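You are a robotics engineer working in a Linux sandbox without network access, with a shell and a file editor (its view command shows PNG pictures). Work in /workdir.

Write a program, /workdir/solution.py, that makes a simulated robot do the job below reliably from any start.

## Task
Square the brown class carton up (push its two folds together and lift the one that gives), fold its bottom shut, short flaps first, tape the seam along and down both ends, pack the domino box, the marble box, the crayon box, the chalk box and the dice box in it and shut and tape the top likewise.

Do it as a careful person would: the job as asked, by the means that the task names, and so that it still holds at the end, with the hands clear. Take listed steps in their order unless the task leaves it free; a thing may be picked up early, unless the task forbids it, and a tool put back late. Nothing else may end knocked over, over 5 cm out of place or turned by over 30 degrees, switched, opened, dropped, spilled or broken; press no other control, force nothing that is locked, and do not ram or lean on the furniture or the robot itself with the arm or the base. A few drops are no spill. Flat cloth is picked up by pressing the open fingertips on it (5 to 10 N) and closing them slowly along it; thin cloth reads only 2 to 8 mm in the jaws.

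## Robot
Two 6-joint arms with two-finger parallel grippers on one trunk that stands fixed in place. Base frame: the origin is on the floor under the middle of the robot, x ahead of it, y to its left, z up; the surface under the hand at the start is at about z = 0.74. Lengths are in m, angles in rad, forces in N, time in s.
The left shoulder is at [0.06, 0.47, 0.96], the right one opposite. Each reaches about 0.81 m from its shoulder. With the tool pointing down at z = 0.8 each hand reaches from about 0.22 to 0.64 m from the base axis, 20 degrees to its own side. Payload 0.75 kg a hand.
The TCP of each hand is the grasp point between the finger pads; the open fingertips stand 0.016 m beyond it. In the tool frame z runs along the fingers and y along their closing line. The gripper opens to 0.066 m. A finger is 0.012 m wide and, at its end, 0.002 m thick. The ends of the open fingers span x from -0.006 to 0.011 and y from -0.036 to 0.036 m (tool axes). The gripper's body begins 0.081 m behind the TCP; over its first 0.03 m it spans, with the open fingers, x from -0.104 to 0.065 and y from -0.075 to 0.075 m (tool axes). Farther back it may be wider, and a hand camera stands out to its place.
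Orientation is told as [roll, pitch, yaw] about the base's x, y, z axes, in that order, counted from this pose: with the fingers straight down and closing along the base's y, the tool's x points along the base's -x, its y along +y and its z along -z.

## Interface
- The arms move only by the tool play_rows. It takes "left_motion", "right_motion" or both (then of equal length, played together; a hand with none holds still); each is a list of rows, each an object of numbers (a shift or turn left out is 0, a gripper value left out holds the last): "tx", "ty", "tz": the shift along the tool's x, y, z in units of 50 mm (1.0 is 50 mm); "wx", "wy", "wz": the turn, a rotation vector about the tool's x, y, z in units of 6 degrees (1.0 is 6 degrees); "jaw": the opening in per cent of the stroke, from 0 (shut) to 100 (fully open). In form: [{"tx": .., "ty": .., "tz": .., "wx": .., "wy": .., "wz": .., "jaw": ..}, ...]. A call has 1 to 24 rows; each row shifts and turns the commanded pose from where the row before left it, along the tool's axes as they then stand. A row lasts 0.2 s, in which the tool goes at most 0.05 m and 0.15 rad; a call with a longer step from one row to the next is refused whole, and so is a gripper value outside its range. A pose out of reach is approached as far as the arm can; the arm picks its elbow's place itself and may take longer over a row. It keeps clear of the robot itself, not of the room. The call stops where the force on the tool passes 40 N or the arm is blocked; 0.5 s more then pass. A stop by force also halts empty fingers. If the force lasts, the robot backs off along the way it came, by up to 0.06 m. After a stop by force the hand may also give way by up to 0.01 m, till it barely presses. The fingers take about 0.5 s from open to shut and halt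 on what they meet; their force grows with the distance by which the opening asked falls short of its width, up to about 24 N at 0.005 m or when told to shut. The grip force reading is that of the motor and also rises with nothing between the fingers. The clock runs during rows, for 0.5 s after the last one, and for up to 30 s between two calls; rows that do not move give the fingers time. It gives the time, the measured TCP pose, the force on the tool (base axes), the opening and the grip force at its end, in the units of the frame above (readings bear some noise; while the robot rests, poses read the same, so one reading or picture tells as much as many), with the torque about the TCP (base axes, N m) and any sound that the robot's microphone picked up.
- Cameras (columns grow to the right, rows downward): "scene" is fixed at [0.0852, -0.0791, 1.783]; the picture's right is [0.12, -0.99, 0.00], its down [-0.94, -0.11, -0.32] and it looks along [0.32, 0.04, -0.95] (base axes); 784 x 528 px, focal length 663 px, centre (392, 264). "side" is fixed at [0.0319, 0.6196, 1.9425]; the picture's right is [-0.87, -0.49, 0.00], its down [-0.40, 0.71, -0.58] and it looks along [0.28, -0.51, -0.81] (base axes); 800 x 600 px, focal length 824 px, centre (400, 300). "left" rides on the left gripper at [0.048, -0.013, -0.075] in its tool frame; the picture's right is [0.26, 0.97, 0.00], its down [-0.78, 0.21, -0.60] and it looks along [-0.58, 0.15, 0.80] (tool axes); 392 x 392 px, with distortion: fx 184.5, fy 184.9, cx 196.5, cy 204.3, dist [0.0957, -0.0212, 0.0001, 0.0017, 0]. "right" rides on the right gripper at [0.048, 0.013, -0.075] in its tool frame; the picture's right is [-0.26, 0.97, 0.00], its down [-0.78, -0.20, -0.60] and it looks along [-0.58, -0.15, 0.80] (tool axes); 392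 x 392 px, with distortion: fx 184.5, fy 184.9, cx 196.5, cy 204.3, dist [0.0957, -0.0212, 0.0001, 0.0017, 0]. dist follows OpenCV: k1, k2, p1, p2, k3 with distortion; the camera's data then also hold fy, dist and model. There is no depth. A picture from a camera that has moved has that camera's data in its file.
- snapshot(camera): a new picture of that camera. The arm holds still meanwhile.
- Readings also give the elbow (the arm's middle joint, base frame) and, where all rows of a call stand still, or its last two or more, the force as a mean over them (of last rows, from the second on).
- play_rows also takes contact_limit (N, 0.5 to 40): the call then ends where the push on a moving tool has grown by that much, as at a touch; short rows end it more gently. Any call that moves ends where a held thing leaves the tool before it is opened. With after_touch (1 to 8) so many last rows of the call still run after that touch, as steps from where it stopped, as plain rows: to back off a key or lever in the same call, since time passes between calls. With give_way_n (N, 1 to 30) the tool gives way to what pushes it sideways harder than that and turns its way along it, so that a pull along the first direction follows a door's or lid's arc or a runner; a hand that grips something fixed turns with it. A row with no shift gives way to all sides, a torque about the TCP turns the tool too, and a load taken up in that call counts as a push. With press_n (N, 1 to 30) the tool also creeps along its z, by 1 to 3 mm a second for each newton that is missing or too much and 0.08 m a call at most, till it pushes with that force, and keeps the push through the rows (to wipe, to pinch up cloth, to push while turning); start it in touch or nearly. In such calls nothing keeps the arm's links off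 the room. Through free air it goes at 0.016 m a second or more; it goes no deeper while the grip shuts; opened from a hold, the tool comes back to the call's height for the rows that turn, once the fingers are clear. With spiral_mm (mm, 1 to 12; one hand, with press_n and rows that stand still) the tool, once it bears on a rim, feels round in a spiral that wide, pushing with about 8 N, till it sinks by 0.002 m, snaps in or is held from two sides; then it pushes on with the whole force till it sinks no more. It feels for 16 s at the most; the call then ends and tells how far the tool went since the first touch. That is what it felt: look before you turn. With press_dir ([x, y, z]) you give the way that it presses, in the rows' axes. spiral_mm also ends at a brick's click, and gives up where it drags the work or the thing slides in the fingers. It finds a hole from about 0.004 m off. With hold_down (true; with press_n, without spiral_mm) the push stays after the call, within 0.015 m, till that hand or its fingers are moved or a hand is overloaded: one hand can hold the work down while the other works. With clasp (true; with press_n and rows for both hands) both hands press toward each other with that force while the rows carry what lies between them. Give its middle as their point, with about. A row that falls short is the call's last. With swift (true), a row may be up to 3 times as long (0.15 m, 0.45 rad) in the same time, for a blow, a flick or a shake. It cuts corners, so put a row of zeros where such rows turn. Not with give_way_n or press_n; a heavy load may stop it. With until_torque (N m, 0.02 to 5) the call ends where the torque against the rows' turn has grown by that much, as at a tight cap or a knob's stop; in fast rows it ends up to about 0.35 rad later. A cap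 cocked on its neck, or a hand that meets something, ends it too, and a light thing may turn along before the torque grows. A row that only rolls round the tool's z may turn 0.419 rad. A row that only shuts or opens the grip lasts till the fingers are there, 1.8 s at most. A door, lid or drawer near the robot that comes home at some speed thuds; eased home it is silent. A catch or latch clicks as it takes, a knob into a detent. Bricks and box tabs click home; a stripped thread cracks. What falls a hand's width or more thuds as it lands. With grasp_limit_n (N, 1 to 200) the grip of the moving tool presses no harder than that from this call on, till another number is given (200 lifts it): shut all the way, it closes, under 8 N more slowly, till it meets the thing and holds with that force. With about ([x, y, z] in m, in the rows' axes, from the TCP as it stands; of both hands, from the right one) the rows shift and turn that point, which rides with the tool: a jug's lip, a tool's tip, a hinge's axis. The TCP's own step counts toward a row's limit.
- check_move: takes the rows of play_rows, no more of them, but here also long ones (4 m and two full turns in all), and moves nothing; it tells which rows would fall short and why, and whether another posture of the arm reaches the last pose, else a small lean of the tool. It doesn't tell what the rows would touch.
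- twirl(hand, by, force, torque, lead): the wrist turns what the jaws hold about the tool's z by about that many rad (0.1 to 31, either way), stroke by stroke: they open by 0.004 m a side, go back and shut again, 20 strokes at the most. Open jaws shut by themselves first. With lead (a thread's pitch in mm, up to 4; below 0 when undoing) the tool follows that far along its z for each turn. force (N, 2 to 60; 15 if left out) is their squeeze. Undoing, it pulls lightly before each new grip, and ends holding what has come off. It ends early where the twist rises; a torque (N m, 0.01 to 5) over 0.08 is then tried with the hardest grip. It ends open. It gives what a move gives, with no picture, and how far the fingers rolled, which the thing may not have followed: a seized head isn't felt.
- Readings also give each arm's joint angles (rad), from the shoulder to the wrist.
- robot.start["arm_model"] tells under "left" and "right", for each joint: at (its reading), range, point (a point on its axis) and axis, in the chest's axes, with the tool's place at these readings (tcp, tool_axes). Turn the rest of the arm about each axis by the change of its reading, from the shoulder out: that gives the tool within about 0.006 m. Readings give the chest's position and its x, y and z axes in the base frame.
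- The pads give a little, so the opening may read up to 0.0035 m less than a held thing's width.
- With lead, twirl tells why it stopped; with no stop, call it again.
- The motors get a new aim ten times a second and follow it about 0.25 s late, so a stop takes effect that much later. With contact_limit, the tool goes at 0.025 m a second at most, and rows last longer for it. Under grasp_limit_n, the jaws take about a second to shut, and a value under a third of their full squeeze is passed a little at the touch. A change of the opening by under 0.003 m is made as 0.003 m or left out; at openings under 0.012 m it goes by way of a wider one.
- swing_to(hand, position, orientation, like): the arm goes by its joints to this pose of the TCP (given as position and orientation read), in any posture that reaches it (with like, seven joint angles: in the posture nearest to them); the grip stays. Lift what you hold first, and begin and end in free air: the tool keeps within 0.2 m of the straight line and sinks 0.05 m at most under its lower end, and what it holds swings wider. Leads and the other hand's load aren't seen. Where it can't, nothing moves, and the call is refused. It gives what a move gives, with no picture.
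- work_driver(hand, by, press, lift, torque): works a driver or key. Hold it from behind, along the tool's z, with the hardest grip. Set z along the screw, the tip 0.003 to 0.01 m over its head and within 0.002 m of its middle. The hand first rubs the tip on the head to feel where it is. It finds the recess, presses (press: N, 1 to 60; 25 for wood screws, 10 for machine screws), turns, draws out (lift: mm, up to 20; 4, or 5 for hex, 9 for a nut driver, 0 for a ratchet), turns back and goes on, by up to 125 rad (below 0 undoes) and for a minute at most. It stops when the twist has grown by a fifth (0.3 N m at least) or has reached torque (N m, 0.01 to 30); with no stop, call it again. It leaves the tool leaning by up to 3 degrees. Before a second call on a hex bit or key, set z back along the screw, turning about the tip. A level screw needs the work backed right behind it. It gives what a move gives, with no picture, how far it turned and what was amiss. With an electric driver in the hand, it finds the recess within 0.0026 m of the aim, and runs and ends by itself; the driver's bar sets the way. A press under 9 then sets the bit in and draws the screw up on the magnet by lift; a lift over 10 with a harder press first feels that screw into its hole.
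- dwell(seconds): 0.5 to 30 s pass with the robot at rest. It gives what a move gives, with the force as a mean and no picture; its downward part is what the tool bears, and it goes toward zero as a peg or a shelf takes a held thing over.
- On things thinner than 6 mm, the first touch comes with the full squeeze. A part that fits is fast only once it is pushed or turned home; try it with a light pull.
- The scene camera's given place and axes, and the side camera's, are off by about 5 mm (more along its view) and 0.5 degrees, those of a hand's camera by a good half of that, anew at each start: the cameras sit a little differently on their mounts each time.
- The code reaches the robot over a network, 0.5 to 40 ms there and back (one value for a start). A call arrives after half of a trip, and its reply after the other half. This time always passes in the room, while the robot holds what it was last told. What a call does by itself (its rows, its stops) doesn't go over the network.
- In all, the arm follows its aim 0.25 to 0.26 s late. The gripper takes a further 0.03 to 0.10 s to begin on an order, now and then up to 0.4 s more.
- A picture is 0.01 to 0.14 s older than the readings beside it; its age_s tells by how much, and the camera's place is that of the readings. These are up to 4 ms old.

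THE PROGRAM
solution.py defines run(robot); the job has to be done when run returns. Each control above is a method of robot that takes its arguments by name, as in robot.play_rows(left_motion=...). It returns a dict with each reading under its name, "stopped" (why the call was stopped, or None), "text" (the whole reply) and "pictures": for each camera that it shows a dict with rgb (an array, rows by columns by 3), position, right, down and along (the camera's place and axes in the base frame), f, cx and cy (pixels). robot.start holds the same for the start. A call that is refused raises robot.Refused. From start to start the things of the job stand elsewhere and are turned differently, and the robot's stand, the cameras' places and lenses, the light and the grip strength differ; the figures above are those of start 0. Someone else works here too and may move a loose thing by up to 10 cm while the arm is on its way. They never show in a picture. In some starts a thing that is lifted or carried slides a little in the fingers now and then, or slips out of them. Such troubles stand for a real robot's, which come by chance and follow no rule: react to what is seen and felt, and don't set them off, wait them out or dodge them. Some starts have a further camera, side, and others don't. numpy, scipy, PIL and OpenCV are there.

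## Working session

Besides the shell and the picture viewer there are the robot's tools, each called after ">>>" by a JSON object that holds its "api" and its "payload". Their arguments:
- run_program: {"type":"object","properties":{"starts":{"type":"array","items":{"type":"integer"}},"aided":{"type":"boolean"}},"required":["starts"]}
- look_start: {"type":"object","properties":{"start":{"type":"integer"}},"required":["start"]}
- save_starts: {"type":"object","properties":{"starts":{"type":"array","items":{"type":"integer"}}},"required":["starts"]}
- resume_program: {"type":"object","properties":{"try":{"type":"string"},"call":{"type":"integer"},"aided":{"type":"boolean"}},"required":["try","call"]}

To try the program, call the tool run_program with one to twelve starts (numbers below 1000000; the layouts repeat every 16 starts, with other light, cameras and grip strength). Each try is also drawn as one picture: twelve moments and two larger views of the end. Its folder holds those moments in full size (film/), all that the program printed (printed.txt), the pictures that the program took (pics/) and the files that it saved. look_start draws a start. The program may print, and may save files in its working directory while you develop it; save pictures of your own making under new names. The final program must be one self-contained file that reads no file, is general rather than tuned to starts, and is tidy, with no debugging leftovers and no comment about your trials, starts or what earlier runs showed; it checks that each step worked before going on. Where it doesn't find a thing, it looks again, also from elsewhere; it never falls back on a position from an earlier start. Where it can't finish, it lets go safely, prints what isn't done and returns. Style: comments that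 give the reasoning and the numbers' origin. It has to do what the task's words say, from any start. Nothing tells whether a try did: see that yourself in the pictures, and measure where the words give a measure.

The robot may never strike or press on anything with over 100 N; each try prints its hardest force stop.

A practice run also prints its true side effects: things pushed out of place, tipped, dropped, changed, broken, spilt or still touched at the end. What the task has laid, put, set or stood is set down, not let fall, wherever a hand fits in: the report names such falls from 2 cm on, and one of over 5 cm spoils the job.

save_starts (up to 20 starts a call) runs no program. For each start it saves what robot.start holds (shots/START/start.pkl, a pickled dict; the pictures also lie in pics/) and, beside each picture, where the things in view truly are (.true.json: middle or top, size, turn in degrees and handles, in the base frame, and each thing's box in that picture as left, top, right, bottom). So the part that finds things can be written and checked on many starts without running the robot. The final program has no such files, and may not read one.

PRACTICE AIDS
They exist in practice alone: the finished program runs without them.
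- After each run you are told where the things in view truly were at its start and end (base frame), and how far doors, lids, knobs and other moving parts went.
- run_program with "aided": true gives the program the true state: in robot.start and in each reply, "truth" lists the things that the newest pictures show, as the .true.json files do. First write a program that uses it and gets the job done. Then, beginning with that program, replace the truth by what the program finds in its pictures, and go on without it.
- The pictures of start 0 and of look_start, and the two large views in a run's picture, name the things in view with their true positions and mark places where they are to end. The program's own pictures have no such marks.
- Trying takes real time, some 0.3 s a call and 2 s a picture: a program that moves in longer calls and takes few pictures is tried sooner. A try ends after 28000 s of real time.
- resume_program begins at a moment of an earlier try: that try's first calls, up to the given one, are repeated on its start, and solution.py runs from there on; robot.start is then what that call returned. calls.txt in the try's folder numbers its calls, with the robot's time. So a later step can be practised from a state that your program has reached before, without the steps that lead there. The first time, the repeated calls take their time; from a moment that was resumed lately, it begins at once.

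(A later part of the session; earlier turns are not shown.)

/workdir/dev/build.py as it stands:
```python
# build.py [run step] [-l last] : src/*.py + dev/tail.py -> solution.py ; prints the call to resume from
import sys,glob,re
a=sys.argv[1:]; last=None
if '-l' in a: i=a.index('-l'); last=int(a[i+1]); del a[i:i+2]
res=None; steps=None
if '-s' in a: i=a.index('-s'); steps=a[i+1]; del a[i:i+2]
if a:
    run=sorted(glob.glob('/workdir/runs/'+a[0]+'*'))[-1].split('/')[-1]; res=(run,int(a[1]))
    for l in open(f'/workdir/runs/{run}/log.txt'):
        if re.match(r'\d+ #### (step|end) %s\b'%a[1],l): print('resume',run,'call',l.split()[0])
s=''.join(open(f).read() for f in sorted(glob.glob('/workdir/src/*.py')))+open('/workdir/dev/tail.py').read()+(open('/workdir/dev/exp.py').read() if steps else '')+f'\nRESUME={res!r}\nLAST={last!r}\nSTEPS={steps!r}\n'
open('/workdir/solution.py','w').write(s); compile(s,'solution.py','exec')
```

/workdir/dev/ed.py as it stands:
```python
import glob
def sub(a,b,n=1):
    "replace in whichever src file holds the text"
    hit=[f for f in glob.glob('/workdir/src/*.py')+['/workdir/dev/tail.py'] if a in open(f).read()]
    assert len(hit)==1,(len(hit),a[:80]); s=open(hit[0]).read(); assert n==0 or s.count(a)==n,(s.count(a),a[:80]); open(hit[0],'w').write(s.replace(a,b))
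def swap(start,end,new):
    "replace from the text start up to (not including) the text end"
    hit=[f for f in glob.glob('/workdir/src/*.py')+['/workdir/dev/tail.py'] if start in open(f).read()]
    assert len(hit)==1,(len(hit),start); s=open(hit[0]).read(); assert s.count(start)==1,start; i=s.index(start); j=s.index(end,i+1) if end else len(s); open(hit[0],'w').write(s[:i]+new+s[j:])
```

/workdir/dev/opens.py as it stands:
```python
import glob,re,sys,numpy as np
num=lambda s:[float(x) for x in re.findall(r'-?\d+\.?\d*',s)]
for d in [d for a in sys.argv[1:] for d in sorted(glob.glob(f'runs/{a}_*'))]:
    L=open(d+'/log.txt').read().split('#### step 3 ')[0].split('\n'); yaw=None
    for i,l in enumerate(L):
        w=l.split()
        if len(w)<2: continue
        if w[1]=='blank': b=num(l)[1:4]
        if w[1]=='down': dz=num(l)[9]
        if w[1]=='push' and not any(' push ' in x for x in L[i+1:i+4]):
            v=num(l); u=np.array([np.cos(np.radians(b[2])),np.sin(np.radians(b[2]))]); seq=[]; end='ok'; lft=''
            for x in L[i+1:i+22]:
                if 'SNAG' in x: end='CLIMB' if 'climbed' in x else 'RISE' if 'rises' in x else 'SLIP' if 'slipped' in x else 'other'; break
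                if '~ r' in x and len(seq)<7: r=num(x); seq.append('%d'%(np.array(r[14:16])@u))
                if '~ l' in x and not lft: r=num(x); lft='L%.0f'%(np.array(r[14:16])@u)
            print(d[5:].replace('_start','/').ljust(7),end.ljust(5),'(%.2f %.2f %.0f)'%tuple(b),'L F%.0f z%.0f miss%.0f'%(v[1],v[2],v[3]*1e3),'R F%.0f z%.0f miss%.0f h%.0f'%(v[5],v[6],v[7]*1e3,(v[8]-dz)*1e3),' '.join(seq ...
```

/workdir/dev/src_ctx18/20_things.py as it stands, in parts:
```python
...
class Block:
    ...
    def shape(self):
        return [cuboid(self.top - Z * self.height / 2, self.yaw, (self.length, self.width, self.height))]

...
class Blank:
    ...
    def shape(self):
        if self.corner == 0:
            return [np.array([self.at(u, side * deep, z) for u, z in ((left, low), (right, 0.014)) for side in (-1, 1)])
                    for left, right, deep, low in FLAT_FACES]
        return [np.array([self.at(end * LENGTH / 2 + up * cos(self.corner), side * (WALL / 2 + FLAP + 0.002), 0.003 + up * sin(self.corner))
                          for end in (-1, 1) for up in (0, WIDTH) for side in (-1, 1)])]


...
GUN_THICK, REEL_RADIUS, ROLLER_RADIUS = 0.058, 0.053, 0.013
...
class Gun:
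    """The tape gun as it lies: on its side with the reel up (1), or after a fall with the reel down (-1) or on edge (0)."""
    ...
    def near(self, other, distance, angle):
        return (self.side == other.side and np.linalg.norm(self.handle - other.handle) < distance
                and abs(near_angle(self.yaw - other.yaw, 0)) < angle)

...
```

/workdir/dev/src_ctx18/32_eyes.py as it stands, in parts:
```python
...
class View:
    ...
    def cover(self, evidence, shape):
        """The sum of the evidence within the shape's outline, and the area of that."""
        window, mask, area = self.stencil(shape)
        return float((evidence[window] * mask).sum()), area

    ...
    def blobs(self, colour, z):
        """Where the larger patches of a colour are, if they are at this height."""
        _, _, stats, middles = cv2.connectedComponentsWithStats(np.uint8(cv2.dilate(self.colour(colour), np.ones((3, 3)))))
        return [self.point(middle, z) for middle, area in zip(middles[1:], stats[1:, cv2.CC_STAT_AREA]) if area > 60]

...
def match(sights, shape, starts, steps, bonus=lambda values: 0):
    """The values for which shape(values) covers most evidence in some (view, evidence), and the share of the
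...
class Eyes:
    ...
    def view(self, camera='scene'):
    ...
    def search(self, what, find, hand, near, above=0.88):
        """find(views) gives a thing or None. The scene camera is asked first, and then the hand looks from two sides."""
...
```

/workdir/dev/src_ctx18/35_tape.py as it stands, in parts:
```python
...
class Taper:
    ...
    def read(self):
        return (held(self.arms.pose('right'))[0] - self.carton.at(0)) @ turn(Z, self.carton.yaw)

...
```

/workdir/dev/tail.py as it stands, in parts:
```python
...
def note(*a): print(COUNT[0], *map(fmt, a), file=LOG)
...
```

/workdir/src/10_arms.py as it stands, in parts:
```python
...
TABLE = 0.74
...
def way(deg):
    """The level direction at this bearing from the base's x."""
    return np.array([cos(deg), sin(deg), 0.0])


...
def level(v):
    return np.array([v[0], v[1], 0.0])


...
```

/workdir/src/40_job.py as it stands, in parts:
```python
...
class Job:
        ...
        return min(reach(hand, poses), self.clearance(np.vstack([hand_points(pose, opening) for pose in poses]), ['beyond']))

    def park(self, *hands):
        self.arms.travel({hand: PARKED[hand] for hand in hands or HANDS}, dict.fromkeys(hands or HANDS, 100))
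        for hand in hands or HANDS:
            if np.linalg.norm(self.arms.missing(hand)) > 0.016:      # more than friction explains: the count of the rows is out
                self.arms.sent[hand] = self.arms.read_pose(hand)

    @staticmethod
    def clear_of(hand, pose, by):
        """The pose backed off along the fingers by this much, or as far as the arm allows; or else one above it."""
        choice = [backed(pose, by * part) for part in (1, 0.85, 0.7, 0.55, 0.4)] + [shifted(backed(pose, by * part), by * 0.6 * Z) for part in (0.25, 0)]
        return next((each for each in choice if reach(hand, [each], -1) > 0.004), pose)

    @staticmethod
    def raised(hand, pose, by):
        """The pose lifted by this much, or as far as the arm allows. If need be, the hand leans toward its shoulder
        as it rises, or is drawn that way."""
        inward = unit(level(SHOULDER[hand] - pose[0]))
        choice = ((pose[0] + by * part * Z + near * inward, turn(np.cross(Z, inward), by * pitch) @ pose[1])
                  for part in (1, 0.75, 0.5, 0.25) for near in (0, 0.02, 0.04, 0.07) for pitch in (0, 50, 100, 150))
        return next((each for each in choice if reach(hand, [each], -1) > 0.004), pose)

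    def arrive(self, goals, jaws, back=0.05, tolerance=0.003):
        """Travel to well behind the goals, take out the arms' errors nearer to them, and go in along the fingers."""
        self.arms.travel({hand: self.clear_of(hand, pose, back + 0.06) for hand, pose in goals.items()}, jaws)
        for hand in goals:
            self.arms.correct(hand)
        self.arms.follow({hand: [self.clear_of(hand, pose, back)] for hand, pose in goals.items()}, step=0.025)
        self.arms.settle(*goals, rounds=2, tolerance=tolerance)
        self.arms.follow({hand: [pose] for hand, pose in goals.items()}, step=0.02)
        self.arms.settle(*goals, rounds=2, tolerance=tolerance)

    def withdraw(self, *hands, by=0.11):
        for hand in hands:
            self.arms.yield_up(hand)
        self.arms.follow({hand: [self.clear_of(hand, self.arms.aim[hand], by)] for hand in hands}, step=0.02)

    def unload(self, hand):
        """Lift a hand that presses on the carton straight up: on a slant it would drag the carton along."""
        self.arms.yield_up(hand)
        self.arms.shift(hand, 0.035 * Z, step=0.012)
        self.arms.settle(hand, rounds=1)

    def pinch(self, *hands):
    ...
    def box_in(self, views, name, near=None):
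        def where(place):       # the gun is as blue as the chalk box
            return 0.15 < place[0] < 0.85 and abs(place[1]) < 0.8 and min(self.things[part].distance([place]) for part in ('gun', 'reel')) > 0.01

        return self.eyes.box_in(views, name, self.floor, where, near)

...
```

View /workdir/v/m.png

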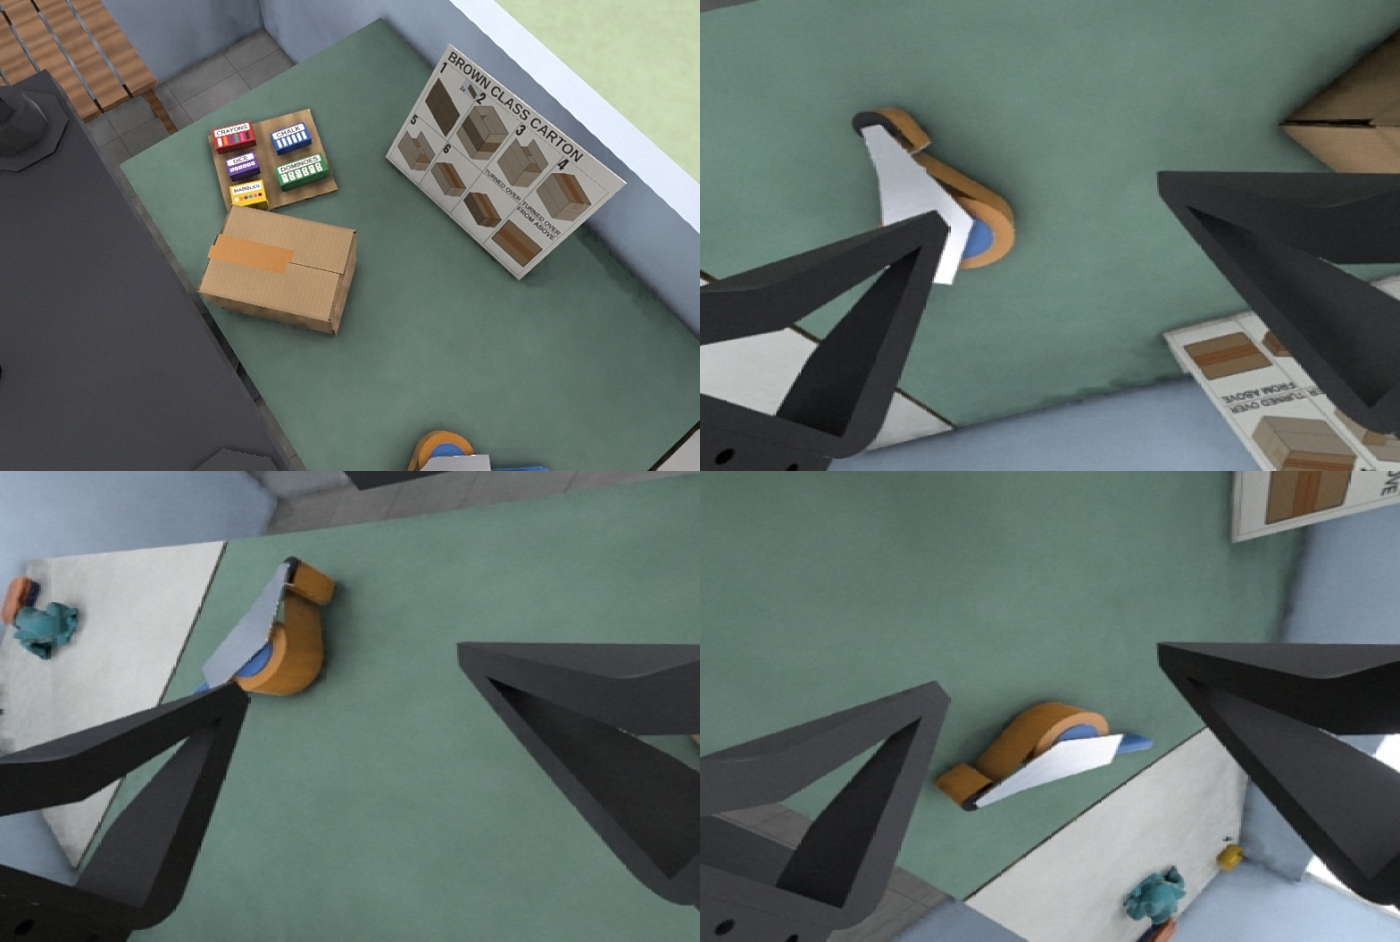

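```bash
cd /workdir; python3 - <<'E'
exec(open('/workdir/dev/ed.py').read())
swap("    @staticmethod\n    def gun_in(views, near=None):","    @staticmethod\n    def box_in(",'''    @staticmethod
    def gun_spots(views):
        """Its handle and hub are blue as the chalk box is, but it is on the right."""
        return [spot for view in views for spot in view.blobs('chalk', TABLE + GUN_THICK / 2) if 0.15 < spot[0] < 0.85 and -0.95 < spot[1] < -0.28]

    def gun_in(self, views, near=None):
        def gun(values):
            return Gun(level(values) + Z * (TABLE + GUN_THICK / 2), values[2], side)

        starts = [(*(spot - back * way(yaw))[:2], yaw) for spot in self.gun_spots(views) for yaw in range(-180, 180, 15) for back in (0, 0.13)]
        sights = [(view, view.colour('chalk') - view.colour('table', 'card')) for view in views]
        starts += [(*near.handle[:2], near.yaw)] if near else []
        for side, colour in (1, 'chalk'), (-1, 'chalk'), (0, 'tape'):
            reels = [(view, view.colour(colour) - view.colour('table')) for view in views]
            values, share = match(sights, lambda v: gun(v).shape()[:1], starts, (0.01, 0.01, 6),
                                  lambda v: sum(view.cover(evidence, gun(v).shape()[1:])[0] for view, evidence in reels))
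            reel = share and max(np.divide(*view.cover(evidence > 0, gun(values).shape()[1:])) for view, evidence in reels)
            note('gun', side, values, share, reel)
            # Unless the gun lies on its frame, that hides half of the handle from above, and three quarters on a slant.
            if share > (0.6 if side == 1 else 0.2 if len(views) > 1 and reel > 0.8 else 0.42) and reel > 0.3:
                return gun(values)
        return None

    def gun(self):
        """A gun that has fallen may lie at the picture's edge: the hand then looks at what shows of it."""
        spots = self.gun_spots([self.view()]) or [(0.42, -0.6, TABLE)]
        return self.search('the tape gun', self.gun_in, 'right', np.median(spots, axis=0))

''')
E
python3 dev/build.py 115_start26 6 -s "exp1(j,'115_start26',550)"
```

```text
resume 115_start26 call 481
```

>>> {"api": "resume_program", "payload": {"try": "115_start26", "call": 550, "aided": true}}

```text
start 26: the program ran to its end; ended at 1112 s after 81 calls; force stops 0; side effects: none; picture: runs/116_start26/film.png
truly, at the start (base frame, m): brown class carton middle [0.469, -0.203, 0.742], turned -63.0 degrees; domino box middle [0.53, 0.037, 0.767], turned -16.0 degrees; brown class carton inside top [0.43, -0.223, 0.828], turned -63.0 degrees; marble box middle [0.397, 0.056, 0.768], turned -23.0 degrees; crayon box middle [0.454, 0.216, 0.763], turned -21.0 degrees; chalk box middle [0.563, 0.132, 0.762], turned -14.0 degrees; dice box middle [0.428, 0.134, 0.765], turned -17.0 degrees; brown class carton left bottom flap middle [0.373, -0.212, 0.749], turned to 0.0 degrees (shut 90.0, open 0.0); goods board middle [0.491, 0.114, 0.744], turned -109.0 degrees; brown class carton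 front bottom flap middle [0.386, -0.246, 0.742], turned to 0.0 degrees (shut 90.0, open 0.0); brown class carton left wall middle [0.454, -0.172, 0.749], turned to 2.0 degrees (shut 90.0, open 0.0); brown class carton left top flap middle [0.534, -0.131, 0.749], turned to 0.0 degrees (shut 90.0, open 0.0); brown class carton back bottom flap middle [0.462, -0.397, 0.752], turned to 0.0 degrees (shut 90.0, open 0.0); brown class carton front top flap middle [0.553, -0.161, 0.742], turned to 0.0 degrees (shut 90.0, open 0.0); brown class carton back wall middle [0.546, -0.355, 0.752], turned to 178.0 degrees (shut 90.0, open 0.0); brown class carton right bottom flap middle [0.482, -0.427, 0.745], turned to -0.0 degrees (shut 90.0, open 0.0)
truly, at the end (base frame, m): brown class carton middle [0.43, -0.11, 0.876], turned 131.0 degrees; domino box middle [0.533, 0.042, 0.767], turned -15.0 degrees; brown class carton inside top [0.365, -0.167, 0.921], turned 131.0 degrees; marble box middle [0.4, 0.059, 0.768], turned -22.0 degrees; crayon box middle [0.454, 0.219, 0.763], turned -20.0 degrees; chalk box middle [0.564, 0.137, 0.762], turned -13.0 degrees; dice box middle [0.429, 0.137, 0.765], turned -16.0 degrees
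truly, parts that move: brown class carton left bottom flap turns from 90 (shut) to 0 (open) degrees: 0 at the start, -1.7 to 126.7 on the way, 89.9 at the end; brown class carton front bottom flap turns from 90 (shut) to 0 (open) degrees: 0 at the start, -23.7 to 90.3 on the way, 90.1 at the end; brown class carton left wall turns from 90 (shut) to 0 (open) degrees: 2 at the start, 2 to 135 on the way, 87.8 at the end; brown class carton left top flap turns from 90 (shut) to 0 (open) degrees: 0 at the start, -1.3 to 0.1 on the way, -0.7 at the end; brown class carton back bottom flap turns from 90 (shut) to 0 (open) degrees: 0 at the start, -29.3 to 90.3 on the way, 90.1 at the end; brown class carton front top flap turns from 90 (shut) to 0 (open) degrees: 0 at the start, -1.2 to 2.3 on the way, -0.2 at the end; brown class carton back wall turns from 90 (shut) to 0 (open) degrees: 178 at the start, 45 to 178 on the way, 92.2 at the end; brown class carton right bottom flap turns from 90 (shut) to 0 (open) degrees: -0 at the start, -3 to 118.9 on the way, 89.9 at the end
```

```bash
cd /workdir; grep -v "~" runs/116_start26/log.txt | cut -c1-190 | head -50; cat runs/116_start26/printed.txt
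```

```text
481 #### step 0 exp1(j,'115_start26',550) t=946
561 fit C(0.358,-0.157 y-50.2 c90 L90 R90 N90 F90) 0.946 0.036
561 gun 1 [ 0.461 -0.733 99.   ] 0.001 0.193
561 gun -1 [  0.417  -0.683 -18.   ] 0.026 0.000
561 gun 0 [  0.478  -0.717 120.75 ] 0.017 0.303
570 gun 1 [  0.496  -0.706 128.625] 0.678 0.176
570 gun -1 [  0.5    -0.713 147.375] 0.841 0.759
570 lay gun Gun(handle=array([ 0.5  , -0.713,  0.769]), yaw=np.float64(147.375), side=-1) Gun(handle=array([ 0.386, -0.633,  0.769]), yaw=np.float64(7.125), side=1)
573 gun 1 [  0.496  -0.712 146.625] 0.500 0.000
573 gun -1 [  0.497  -0.714 146.25 ] 0.558 0.000
573 gun 0 [  0.498  -0.714 144.75 ] 0.472 0.000
576 gun 1 [  0.496  -0.713 147.375] 0.313 0.000
576 gun -1 [  0.498  -0.716 146.625] 0.383 0.000
576 gun 0 [  0.496  -0.713 145.875] 0.305 0.000
591 gun 1 [ 0.314 -0.691 30.   ] 0.000 0.000
591 gun -1 [   0.399   -0.627 -136.5  ] 0.497 0.000
591 gun 0 [   0.397   -0.626 -147.   ] 0.497 0.000
601 gun 1 [ 0.289 -0.645  7.125] 0.883 0.893
601 lay gun Gun(handle=array([ 0.289, -0.645,  0.769]), yaw=np.float64(7.125), side=1) Gun(handle=array([ 0.386, -0.633,  0.769]), yaw=np.float64(7.125), side=1)
605 gun 1 [ 0.289 -0.645  6.75 ] 0.578 0.000
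605 gun -1 [ 0.284 -0.645  7.125] 0.619 0.000
605 gun 0 [   0.289   -0.644 -174.   ] 0.606 0.000
608 gun 1 [ 0.288 -0.645  7.125] 0.243 0.000
608 gun -1 [ 0.276 -0.645  7.125] 0.447 0.000
608 gun 0 [ 0.269 -0.645  4.5  ] 0.508 0.000
622 gun 1 [ 0.393 -0.629  8.625] 0.437 0.884
622 gun -1 [   0.402   -0.629 -173.625] 0.439 0.000
622 gun 0 [ 0.4   -0.633 16.125] 0.373 0.357
631 gun 1 [ 0.393 -0.626  7.875] 0.860 0.894
631 #### end 1
```

```bash
cd /workdir; python3 dev/build.py -l 2
```

```text
(no output)
```

>>> {"api": "run_program", "payload": {"starts": [19,21,24,27,30], "aided": true}}

```text
start 19: the program ran to its end; ended at 260 s after 159 calls; force stops 0; side effects: none; picture: runs/117_start19/film.png
truly, at the start (base frame, m): brown class carton middle [0.429, -0.06, 0.742], turned -119.0 degrees; domino box middle [0.53, 0.341, 0.767], turned 161.0 degrees; brown class carton inside top [0.39, -0.038, 0.828], turned -119.0 degrees; marble box middle [0.662, 0.316, 0.768], turned 154.0 degrees; crayon box middle [0.597, 0.159, 0.763], turned 156.0 degrees; chalk box middle [0.493, 0.248, 0.762], turned 163.0 degrees; dice box middle [0.627, 0.239, 0.765], turned 160.0 degrees; brown class carton back bottom flap middle [0.263, -0.162, 0.752], turned to 0.0 degrees (shut 90.0, open 0.0); brown class carton front bottom flap middle [0.347, -0.014, 0.742], turned to 0.0 degrees (shut 90.0, open 0.0); brown class carton left bottom flap middle [0.367, 0.014, 0.749], turned to 0.0 degrees (shut 90.0, open 0.0); goods board middle [0.565, 0.262, 0.744], turned 68.0 degrees; brown class carton back wall middle [0.345, -0.208, 0.752], turned to 178.0 degrees (shut 90.0, open 0.0); brown class carton left wall middle [0.446, -0.03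, 0.749], turned to 2.0 degrees (shut 90.0, open 0.0); brown class carton right bottom flap middle [0.25, -0.195, 0.745], turned to -0.0 degrees (shut 90.0, open 0.0); brown class carton right wall middle [0.328, -0.239, 0.745], turned to 2.0 degrees (shut 90.0, open 0.0); brown class carton back top flap middle [0.427, -0.254, 0.752], turned to 0.0 degrees (shut 90.0, open 0.0)
truly, at the end (base frame, m): brown class carton middle [0.443, 0.019, 0.742], turned -103.0 degrees; domino box middle [0.53, 0.341, 0.767], turned 161.0 degrees; brown class carton inside top [0.4, 0.029, 0.828], turned -103.0 degrees; marble box middle [0.662, 0.316, 0.768], turned 154.0 degrees; crayon box middle [0.597, 0.159, 0.763], turned 156.0 degrees; chalk box middle [0.493, 0.248, 0.762], turned 163.0 degrees; dice box middle [0.627, 0.239, 0.765], turned 160.0 degrees
truly, parts that move: brown class carton back bottom flap turns from 90 (shut) to 0 (open) degrees: 0 at the start, 0 to 0 on the way, 0 at the end; brown class carton front bottom flap turns from 90 (shut) to 0 (open) degrees: 0 at the start, 0 to 0.1 on the way, 0 at the end; brown class carton left bottom flap turns from 90 (shut) to 0 (open) degrees: 0 at the start, 0 to 0 on the way, 0 at the end; brown class carton back wall turns from 90 (shut) to 0 (open) degrees: 178 at the start, 55.3 to 178 on the way, 131 at the end; brown class carton left wall turns from 90 (shut) to 0 (open) degrees: 2 at the start, 2 to 124.7 on the way, 49 at the end; brown class carton right bottom flap turns from 90 (shut) to 0 (open) degrees: -0 at the start, -0 to -0 on the way, 0 at the end; brown class carton right wall turns from 90 (shut) to 0 (open) degrees: 2 at the start, 2 to 124.7 on the way, 49 at the end; brown class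 carton back top flap turns from 90 (shut) to 0 (open) degrees: 0 at the start, 0 to 0 on the way, 0 at the end
Trying to square the carton up: the fingers have slipped off the fold.

start 21: the program ran to its end; ended at 283 s after 161 calls; force stops 0; side effects: none; picture: runs/117_start21/film.png
truly, at the start (base frame, m): brown class carton middle [0.368, -0.253, 0.742], turned -68.0 degrees; domino box middle [0.436, 0.147, 0.767], turned -155.0 degrees; brown class carton inside top [0.327, -0.27, 0.828], turned -68.0 degrees; marble box middle [0.549, 0.22, 0.768], turned -162.0 degrees; crayon box middle [0.61, 0.061, 0.763], turned -160.0 degrees; chalk box middle [0.473, 0.054, 0.762], turned -153.0 degrees; dice box middle [0.576, 0.14, 0.765], turned -156.0 degrees; brown class carton back wall middle [0.432, -0.411, 0.752], turned to 178.0 degrees (shut 90.0, open 0.0); brown class carton back top flap middle [0.519, -0.375, 0.752], turned to 0.0 degrees (shut 90.0, open 0.0); brown class carton right top flap middle [0.529, -0.409, 0.745], turned to -0.0 degrees (shut 90.0, open 0.0); brown class carton right wall middle [0.446, -0.443, 0.745], turned to 2.0 degrees (shut 90.0, open 0.0); brown class carton front top flap middle [0.455, -0.218, 0.742], turned to 0.0 degrees (shut 90.0, open 0.0); brown class carton back bottom flap middle [0.345, -0.446, 0.752], turned to 0.0 degrees (shut 90.0, open 0.0); brown class carton left top flap middle [0.438, -0.187, 0.749], turned to 0.0 degrees (shut 90.0, open 0.0); brown class carton left wall middle [0.355, -0.221, 0.749], turned to 2.0 degrees (shut 90.0, open 0.0); brown class carton right bottom flap middle [0.362, -0.477, 0.745], turned to -0.0 degrees (shut 90.0, open 0.0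)
truly, at the end (base frame, m): brown class carton middle [0.419, -0.177, 0.743], turned -71.0 degrees; domino box middle [0.436, 0.147, 0.767], turned -155.0 degrees; brown class carton inside top [0.378, -0.192, 0.83], turned -71.0 degrees; marble box middle [0.549, 0.22, 0.768], turned -162.0 degrees; crayon box middle [0.61, 0.062, 0.763], turned -160.0 degrees; chalk box middle [0.473, 0.054, 0.762], turned -153.0 degrees; dice box middle [0.576, 0.141, 0.765], turned -156.0 degrees; brown class carton back bottom flap middle [0.364, -0.304, 0.883], turned to 0.0 degrees (shut 90.0, open 0.0); brown class carton right bottom flap middle [0.391, -0.369, 0.81], turned to -0.0 degrees (shut 90.0, open 0.0)
truly, parts that move: brown class carton back wall turns from 90 (shut) to 0 (open) degrees: 178 at the start, 59.8 to 178 on the way, 126.2 at the end; brown class carton back top flap turns from 90 (shut) to 0 (open) degrees: 0 at the start, 0 to 0 on the way, 0 at the end; brown class carton right top flap turns from 90 (shut) to 0 (open) degrees: -0 at the start, -0 to -0 on the way, 0 at the end; brown class carton right wall turns from 90 (shut) to 0 (open) degrees: 2 at the start, 2 to 120.2 on the way, 53.8 at the end; brown class carton front top flap turns from 90 (shut) to 0 (open) degrees: 0 at the start, 0 to 0.8 on the way, 0.6 at the end; brown class carton back bottom flap turns from 90 (shut) to 0 (open) degrees: 0 at the start, 0 to 0 on the way, 0 at the end; brown class carton left top flap turns from 90 (shut) to 0 (open) degrees: 0 at the start, 0 to 0.3 on the way, 0.3 at the end; brown class carton left wall turns from 90 (shut) to 0 (open) degrees: 2 at the start, 2 to 120.2 on the way, 53.8 at the end

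start 24: the program ran to its end; ended at 202 s after 114 calls; force stops 0; side effects: none; picture: runs/117_start24/film.png
truly, at the start (base frame, m): brown class carton middle [0.438, -0.16, 0.742], turned -100.0 degrees; domino box middle [0.448, 0.252, 0.767], turned 175.0 degrees; brown class carton inside top [0.394, -0.152, 0.828], turned -100.0 degrees; marble box middle [0.583, 0.259, 0.768], turned 168.0 degrees; crayon box middle [0.556, 0.091, 0.763], turned 170.0 degrees; chalk box middle [0.434, 0.153, 0.762], turned 177.0 degrees; dice box middle [0.567, 0.176, 0.765], turned 174.0 degrees; brown class carton front bottom flap middle [0.345, -0.144, 0.742], turned to 0.0 degrees (shut 90.0, open 0.0); brown class carton left bottom flap middle [0.355, -0.11, 0.749], turned to 0.0 degrees (shut 90.0, open 0.0); brown class carton back bottom flap middle [0.316, -0.311, 0.752], turned to 0.0 degrees (shut 90.0, open 0.0); brown class carton left wall middle [0.444, -0.125, 0.749], turned to 2.0 degrees (shut 90.0, open 0.0); brown class carton back wall middle [0.409, -0.327, 0.752], turned to 178.0 degrees (shut 90.0, open 0.0); brown class carton right bottom flap middle [0.314, -0.347, 0.745], turned to -0.0 degrees (shut 90.0, open 0.0); brown class carton right wall middle [0.403, -0.362, 0.745], turned to 2.0 degrees (shut 90.0, open 0.0); brown class carton front top flap middle [0.53, -0.176, 0.742], turned to 0.0 degrees (shut 90.0, open 0.0); brown class carton left top flap middle [0.533, -0.141, 0.749], turned to 0.0 degrees (shut 90.0, open 0.0)
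truly, at the end (base frame, m): brown class carton middle [0.448, -0.093, 0.742], turned -102.0 degrees; domino box middle [0.448, 0.252, 0.767], turned 175.0 degrees; brown class carton inside top [0.404, -0.083, 0.828], turned -102.0 degrees; marble box middle [0.583, 0.259, 0.768], turned 168.0 degrees; crayon box middle [0.556, 0.091, 0.763], turned 170.0 degrees; chalk box middle [0.434, 0.153, 0.762], turned 177.0 degrees; dice box middle [0.567, 0.176, 0.765], turned 174.0 degrees
truly, parts that move: brown class carton front bottom flap turns from 90 (shut) to 0 (open) degrees: 0 at the start, 0 to 0.1 on the way, -0 at the end; brown class carton left bottom flap turns from 90 (shut) to 0 (open) degrees: 0 at the start, 0 to 0.1 on the way, 0.1 at the end; brown class carton back bottom flap turns from 90 (shut) to 0 (open) degrees: 0 at the start, 0 to 0 on the way, 0 at the end; brown class carton left wall turns from 90 (shut) to 0 (open) degrees: 2 at the start, 2 to 128.8 on the way, 52 at the end; brown class carton back wall turns from 90 (shut) to 0 (open) degrees: 178 at the start, 51.2 to 178 on the way, 128 at the end; brown class carton right bottom flap turns from 90 (shut) to 0 (open) degrees: -0 at the start, -0 to -0 on the way, 0 at the end; brown class carton right wall turns from 90 (shut) to 0 (open) degrees: 2 at the start, 2 to 128.8 on the way, 52 at the end; brown class carton front top flap turns from 90 (shut) to 0 (open) degrees: 0 at the start, 0 to 0.4 on the way, 0.3 at the end

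start 27: the program ran to its end; ended at 270 s after 166 calls; force stops 0; side effects: none; picture: runs/117_start27/film.png
truly, at the start (base frame, m): brown class carton middle [0.43, -0.121, 0.742], turned -102.0 degrees; domino box middle [0.586, 0.092, 0.767], turned -6.0 degrees; brown class carton inside top [0.386, -0.111, 0.828], turned -102.0 degrees; marble box middle [0.452, 0.086, 0.768], turned -13.0 degrees; crayon box middle [0.479, 0.254, 0.763], turned -11.0 degrees; chalk box middle [0.601, 0.191, 0.762], turned -4.0 degrees; dice box middle [0.468, 0.168, 0.765], turned -7.0 degrees; brown class carton left bottom flap middle [0.35, -0.067, 0.749], turned to 0.0 degrees (shut 90.0, open 0.0); brown class carton front bottom flap middle [0.338, -0.101, 0.742], turned to 0.0 degrees (shut 90.0, open 0.0); brown class carton left wall middle [0.437, -0.087, 0.749], turned to 2.0 degrees (shut 90.0, open 0.0); brown class carton back bottom flap middle [0.302, -0.267, 0.752], turned to 0.0 degrees (shut 90.0, open 0.0); brown class carton back wall middle [0.394, -0.287, 0.752], turned to 178.0 degrees (shut 90.0, open 0.0); brown class carton left top flap middle [0.525, -0.106, 0.749], turned to 0.0 degrees (shut 90.0, open 0.0); brown class carton front top flap middle [0.522, -0.141, 0.742], turned to 0.0 degrees (shut 90.0, open 0.0); brown class carton back top flap middle [0.485, -0.307, 0.752], turned to 0.0 degrees (shut 90.0, open 0.0); goods board middle [0.534, 0.16, 0.744], turned -99.0 degrees
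truly, at the end (base frame, m): brown class carton middle [0.434, -0.071, 0.746], turned -91.0 degrees; domino box middle [0.586, 0.092, 0.767], turned -6.0 degrees; brown class carton inside top [0.39, -0.074, 0.833], turned -91.0 degrees; marble box middle [0.461, 0.099, 0.768], turned -13.0 degrees; crayon box middle [0.48, 0.254, 0.763], turned -11.0 degrees; chalk box middle [0.601, 0.191, 0.762], turned -4.0 degrees; dice box middle [0.469, 0.169, 0.765], turned -7.0 degrees
truly, parts that move: brown class carton left bottom flap turns from 90 (shut) to 0 (open) degrees: 0 at the start, 0 to 0 on the way, 0 at the end; brown class carton front bottom flap turns from 90 (shut) to 0 (open) degrees: 0 at the start, 0 to 0.2 on the way, 0.2 at the end; brown class carton left wall turns from 90 (shut) to 0 (open) degrees: 2 at the start, 2 to 122.6 on the way, 44.8 at the end; brown class carton back bottom flap turns from 90 (shut) to 0 (open) degrees: 0 at the start, 0 to 0 on the way, 0 at the end; brown class carton back wall turns from 90 (shut) to 0 (open) degrees: 178 at the start, 57.4 to 178 on the way, 135.2 at the end; brown class carton left top flap turns from 90 (shut) to 0 (open) degrees: 0 at the start, 0 to 0 on the way, 0 at the end; brown class carton front top flap turns from 90 (shut) to 0 (open) degrees: 0 at the start, 0 to 1.1 on the way, 0.9 at the end; brown class carton back top flap turns from 90 (shut) to 0 (open) degrees: 0 at the start, 0 to 0 on the way, 0 at the end

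start 30: the program ran to its end; ended at 307 s after 207 calls; force stops 0; side effects: none; picture: runs/117_start30/film.png
truly, at the start (base frame, m): brown class carton middle [0.386, -0.141, 0.742], turned -107.0 degrees; domino box middle [0.382, 0.201, 0.767], turned -174.0 degrees; brown class carton inside top [0.344, -0.128, 0.828], turned -107.0 degrees; marble box middle [0.513, 0.234, 0.768], turned 179.0 degrees; crayon box middle [0.52, 0.064, 0.763], turned -179.0 degrees; chalk box middle [0.388, 0.101, 0.762], turned -172.0 degrees; dice box middle [0.513, 0.15, 0.765], turned -175.0 degrees; brown class carton back top flap middle [0.426, -0.331, 0.752], turned to 0.0 degrees (shut 90.0, open 0.0); brown class carton back wall middle [0.336, -0.303, 0.752], turned to 178.0 degrees (shut 90.0, open 0.0); brown class carton front top flap middle [0.476, -0.168, 0.742], turned to 0.0 degrees (shut 90.0, open 0.0); brown class carton left top flap middle [0.482, -0.134, 0.749], turned to 0.0 degrees (shut 90.0, open 0.0); brown class carton left wall middle [0.396, -0.107, 0.749], turned to 2.0 degrees (shut 90.0, open 0.0); brown class carton right top flap middle [0.412, -0.363, 0.745], turned to -0.0 degrees (shut 90.0, open 0.0); brown class carton right wall middle [0.326, -0.337, 0.745], turned to 2.0 degrees (shut 90.0, open 0.0); brown class carton back bottom flap middle [0.246, -0.275, 0.752], turned to 0.0 degrees (shut 90.0, open 0.0); brown class carton front bottom flap middle [0.296, -0.113, 0.742], turned to 0.0 degrees (shut 90.0, open 0.0)
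truly, at the end (base frame, m): brown class carton middle [0.446, -0.104, 0.742], turned -91.0 degrees; domino box middle [0.382, 0.201, 0.767], turned -174.0 degrees; brown class carton inside top [0.401, -0.103, 0.828], turned -91.0 degrees; marble box middle [0.513, 0.234, 0.768], turned 179.0 degrees; crayon box middle [0.52, 0.064, 0.763], turned -179.0 degrees; chalk box middle [0.388, 0.101, 0.762], turned -172.0 degrees; dice box middle [0.513, 0.15, 0.765], turned -175.0 degrees; blue tape gun middle [0.405, -0.538, 0.769], turned -12.0 degrees
truly, parts that move: brown class carton back top flap turns from 90 (shut) to 0 (open) degrees: 0 at the start, 0 to 0 on the way, 0 at the end; brown class carton back wall turns from 90 (shut) to 0 (open) degrees: 178 at the start, 61.6 to 178 on the way, 136.6 at the end; brown class carton front top flap turns from 90 (shut) to 0 (open) degrees: 0 at the start, 0 to 0.5 on the way, 0.5 at the end; brown class carton left top flap turns from 90 (shut) to 0 (open) degrees: 0 at the start, 0 to 0.1 on the way, 0.1 at the end; brown class carton left wall turns from 90 (shut) to 0 (open) degrees: 2 at the start, 2 to 118.5 on the way, 43.4 at the end; brown class carton right top flap turns from 90 (shut) to 0 (open) degrees: -0 at the start, -0 to -0 on the way, 0 at the end; brown class carton right wall turns from 90 (shut) to 0 (open) degrees: 2 at the start, 2 to 118.4 on the way, 43.4 at the end; brown class carton back bottom flap turns from 90 (shut) to 0 (open) degrees: 0 at the start, 0 to 0 on the way, 0 at the end
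Trying to square the carton up: the folds were not felt between the hands.
```

```bash
cd /workdir; python3 dev/opens.py 117 | cut -c1-150; grep -h "again\|pressed\|calibrated\|SNAG\|slide" runs/117_*/log.txt | cut -c1-200; grep -h " push \|again\|SNAG\| down " runs/117_start30/log.txt | cut -c1-150 | head -60
```

```text
117/19  SLIP  (0.46 -0.02 -110) L F-5 z7 miss11 R F13 z7 miss-13 h5 7 0 
117/19  ok    (0.45 -0.01 -105) L F-4 z12 miss1 R F12 z7 miss-15 h3 7 10 10 8 7 6 5 L-6
117/21  ok    (0.42 -0.19 -70) L F-4 z12 miss0 R F13 z1 miss-50 h9 16 12 13 12 9 8 5 L-9
117/24  ok    (0.44 -0.12 -105) L F-6 z12 miss0 R F13 z7 miss-15 h5 9 10 10 9 7 6 3 L-7
117/27  ok    (0.43 -0.10 -93) L F-9 z11 miss8 R F16 z4 miss-30 h5 16 15 14 13 10 6 4 L-8
117/30  other (0.43 -0.14 -96) L F0 z10 miss-0 R F5 z6 miss-14 h6  
117/30  ok    (0.43 -0.14 -94) L F-12 z13 miss10 R F14 z1 miss-35 h4 16 13 13 13 9 6 4 L-8
42 calibrated B(0.436,-0.062 y-119.4 c0) 0.408 [-0.315 -0.66   0.311  1.8   -2.573 -0.302] [-0.385 -0.761  0.302 -0.032 -1.608 -5.218] [ 51.402 -15.203 -74.903] [ 50.475  16.429 -75.465]
43 slide B(0.436,-0.061 y-119.5 c0) B(0.455,-0.010 y-105.0 c0) -0.016 0.024
52 pressed [-0.    -0.    -0.008] [-2.8 -4.  12.3]
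58 slide B(0.459,-0.018 y-110.0 c0) B(0.455,-0.010 y-105.0 c0) 0.017 0.024
80 SNAG square the carton up the fingers have slipped off the fold square:1593
91 slide B(0.476,-0.009 y-106.9 c0) B(0.455,-0.010 y-105.0 c0) 0.013 0.024
100 pressed [-0.    -0.    -0.008] [-3.1 -3.4 12.6]
108 slide B(0.446,-0.013 y-105.0 c0) B(0.455,-0.010 y-105.0 c0) 0.019 0.024
45 calibrated B(0.365,-0.255 y-67.8 c0) 0.402 [ 0.159 -0.934  0.952  0.644 -0.656  2.558] [ 1.624 -0.836  0.407 -5.149  0.86  -2.788] [ 48.003 -12.214 -72.592] [ 46.551  10.103 -70.431]
46 slide B(0.365,-0.255 y-67.8 c0) B(0.440,-0.180 y-80.0 c0) -0.075 0.022
54 pressed [-0.   -0.   -0.01] [-5.3 -1.8 12.3]
60 slide B(0.423,-0.193 y-68.8 c0) B(0.440,-0.180 y-80.0 c0) -0.006 0.022
68 pressed [-0.    -0.    -0.009] [-5.7 -2.7 16. ]
74 slide B(0.422,-0.193 y-69.0 c0) B(0.440,-0.180 y-80.0 c0) -0.005 0.022
84 pressed [-0.    -0.    -0.009] [-4.6 -2.1 13.3]
90 slide B(0.422,-0.193 y-69.8 c0) B(0.440,-0.180 y-80.0 c0) -0.003 0.022
98 pressed [-0.    -0.    -0.009] [-5.3 -3.8 12.5]
45 calibrated B(0.435,-0.157 y-99.2 c0) 0.484 [-1.151 -0.802  0.699  1.869  2.043 -0.293] [ 2.791 -0.246  0.054 -6.358 -0.158  2.503] [ 46.776 -11.857 -71.027] [ 57.769  14.162 -78.291]
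46 slide B(0.435,-0.158 y-99.2 c0) B(0.440,-0.120 y-105.0 c0) -0.002 0.016
58 pressed [-0.    -0.    -0.012] [-5.9 -2.  13.4]
64 slide B(0.440,-0.120 y-104.8 c0) B(0.440,-0.120 y-105.0 c0) 0.016 0.016
44 calibrated B(0.433,-0.113 y-101.6 c0) 0.390 [ 0.179 -0.295  0.306 -3.62   1.594 -4.516] [ 2.581  0.085 -0.55  -3.962 -2.194 -3.41 ] [ 51.444 -11.196 -74.148] [ 50.178  13.225 -77.514]
45 slide B(0.434,-0.114 y-101.8 c0) B(0.410,-0.090 y-80.0 c0) 0.001 0.013
55 pressed [-0.    -0.    -0.012] [-5.2 -4.1 17.5]
61 slide B(0.434,-0.100 y-94.8 c0) B(0.410,-0.090 y-80.0 c0) -0.001 0.013
73 pressed [-0.    -0.    -0.012] [-3.7 -2.5 13. ]
79 slide B(0.432,-0.098 y-94.0 c0) B(0.410,-0.090 y-80.0 c0) -0.001 0.013
90 pressed [-0.    -0.    -0.011] [-2.4 -2.8 13.6]
96 slide B(0.432,-0.098 y-94.0 c0) B(0.410,-0.090 y-80.0 c0) -0.001 0.013
106 pressed [-0.    -0.    -0.011] [-7.5 -5.5 20.6]
44 calibrated B(0.385,-0.143 y-107.7 c0) 0.398 [ 0.562 -0.438  0.464 -0.911 -1.293  3.022] [ 0.577 -0.139 -0.289 -3.053  1.895  0.411] [ 47.935 -11.913 -73.22 ] [ 50.643  13.393 -77.122]
45 slide B(0.386,-0.143 y-107.8 c0) B(0.425,-0.140 y-90.0 c0) -0.019 0.011
54 pressed [-0.    -0.    -0.011] [-3.7 -2.8 12.2]
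60 slide B(0.432,-0.138 y-96.1 c0) B(0.425,-0.140 y-90.0 c0) 0.004 0.011
89 SNAG square the carton up the folds were not felt between the hands push_folds:1554 < square:1579
100 slide B(0.436,-0.139 y-97.2 c0) B(0.425,-0.140 y-90.0 c0) 0.002 0.011
112 pressed [-0.    -0.    -0.011] [-2.7 -2.8 12.2]
118 slide B(0.430,-0.144 y-95.8 c0) B(0.425,-0.140 y-90.0 c0) -0.002 0.011
129 pressed [-0.    -0.    -0.011] [-3.8 -2.7 11.4]
135 slide B(0.430,-0.141 y-94.2 c0) B(0.425,-0.140 y-90.0 c0) 0.004 0.011
145 pressed [-0.    -0.    -0.011] [-5.4 -3.3 14.4]
151 slide B(0.430,-0.140 y-94.0 c0) B(0.425,-0.140 y-90.0 c0) 0.005 0.011
69 down [0.447 0.001 0.759] [-1.6  2.7  5.4] [ 0.398 -0.45   0.764] [-0.6  1.3  4.9]
74 push (-6.157 8.700 -0.000 0.759) (1.427 -2.000 -0.004 0.769)
75 push (-5.081 8.300 -0.000 0.759) (0.003 -2.000 -0.004 0.769)
76 push (-2.592 8.200 -0.000 0.759) (-0.220 -1.300 -0.004 0.771)
77 push (-3.891 6.800 -0.000 0.759) (-0.050 -0.100 -0.005 0.771)
78 push (-4.179 6.200 -0.000 0.759) (0.583 0.000 -0.005 0.771)
79 push (-3.252 5.400 -0.001 0.759) (1.101 1.000 -0.004 0.771)
80 push (-3.287 5.700 -0.001 0.759) (-0.017 1.200 -0.005 0.771)
81 push (-1.353 5.500 -0.001 0.759) (0.259 1.300 -0.005 0.770)
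82 push (-0.838 7.200 -0.001 0.759) (0.448 1.900 -0.005 0.769)
83 push (-0.092 5.200 -0.000 0.759) (1.002 0.400 -0.006 0.770)
84 push (-1.310 10.600 -0.001 0.759) (1.865 5.200 -0.008 0.770)
85 push (-1.928 10.500 -0.000 0.758) (5.085 5.400 -0.010 0.770)
86 push (-0.589 10.800 -0.000 0.759) (3.825 7.400 -0.011 0.770)
87 push (-0.667 8.700 -0.000 0.760) (5.171 6.600 -0.012 0.770)
88 push (-0.962 11.000 -0.000 0.759) (5.139 6.000 -0.014 0.769)
89 push (0.099 10.000 -0.000 0.759) (5.252 6.500 -0.014 0.770)
89 SNAG square the carton up the folds were not felt between the hands push_folds:1554 < square:1579
161 down [0.439 0.    0.759] [-3.5  5.6  5.8] [ 0.409 -0.454  0.762] [0.9 0.8 4.6]
166 push (-4.938 6.300 0.001 0.759) (-0.652 -2.600 -0.004 0.767)
167 push (-6.214 6.500 0.000 0.759) (0.188 -1.300 -0.004 0.767)
168 push (-3.883 7.800 -0.000 0.759) (0.751 -1.900 -0.004 0.768)
169 push (-4.196 7.900 -0.000 0.759) (-0.325 -1.000 -0.005 0.768)
170 push (-7.077 12.300 -0.000 0.759) (0.079 -0.100 -0.005 0.768)
171 push (-7.307 8.800 0.000 0.759) (3.568 -0.400 -0.011 0.768)
172 push (-3.872 9.100 -0.000 0.759) (7.978 0.200 -0.017 0.769)
173 push (-4.271 10.300 0.002 0.759) (8.248 0.700 -0.022 0.769)
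174 push (-4.848 11.300 0.003 0.759) (11.169 1.100 -0.027 0.766)
175 push (-10.525 8.900 0.009 0.759) (11.456 0.900 -0.029 0.767)
176 push (-12.061 12.700 0.010 0.759) (14.275 1.000 -0.035 0.766)
```

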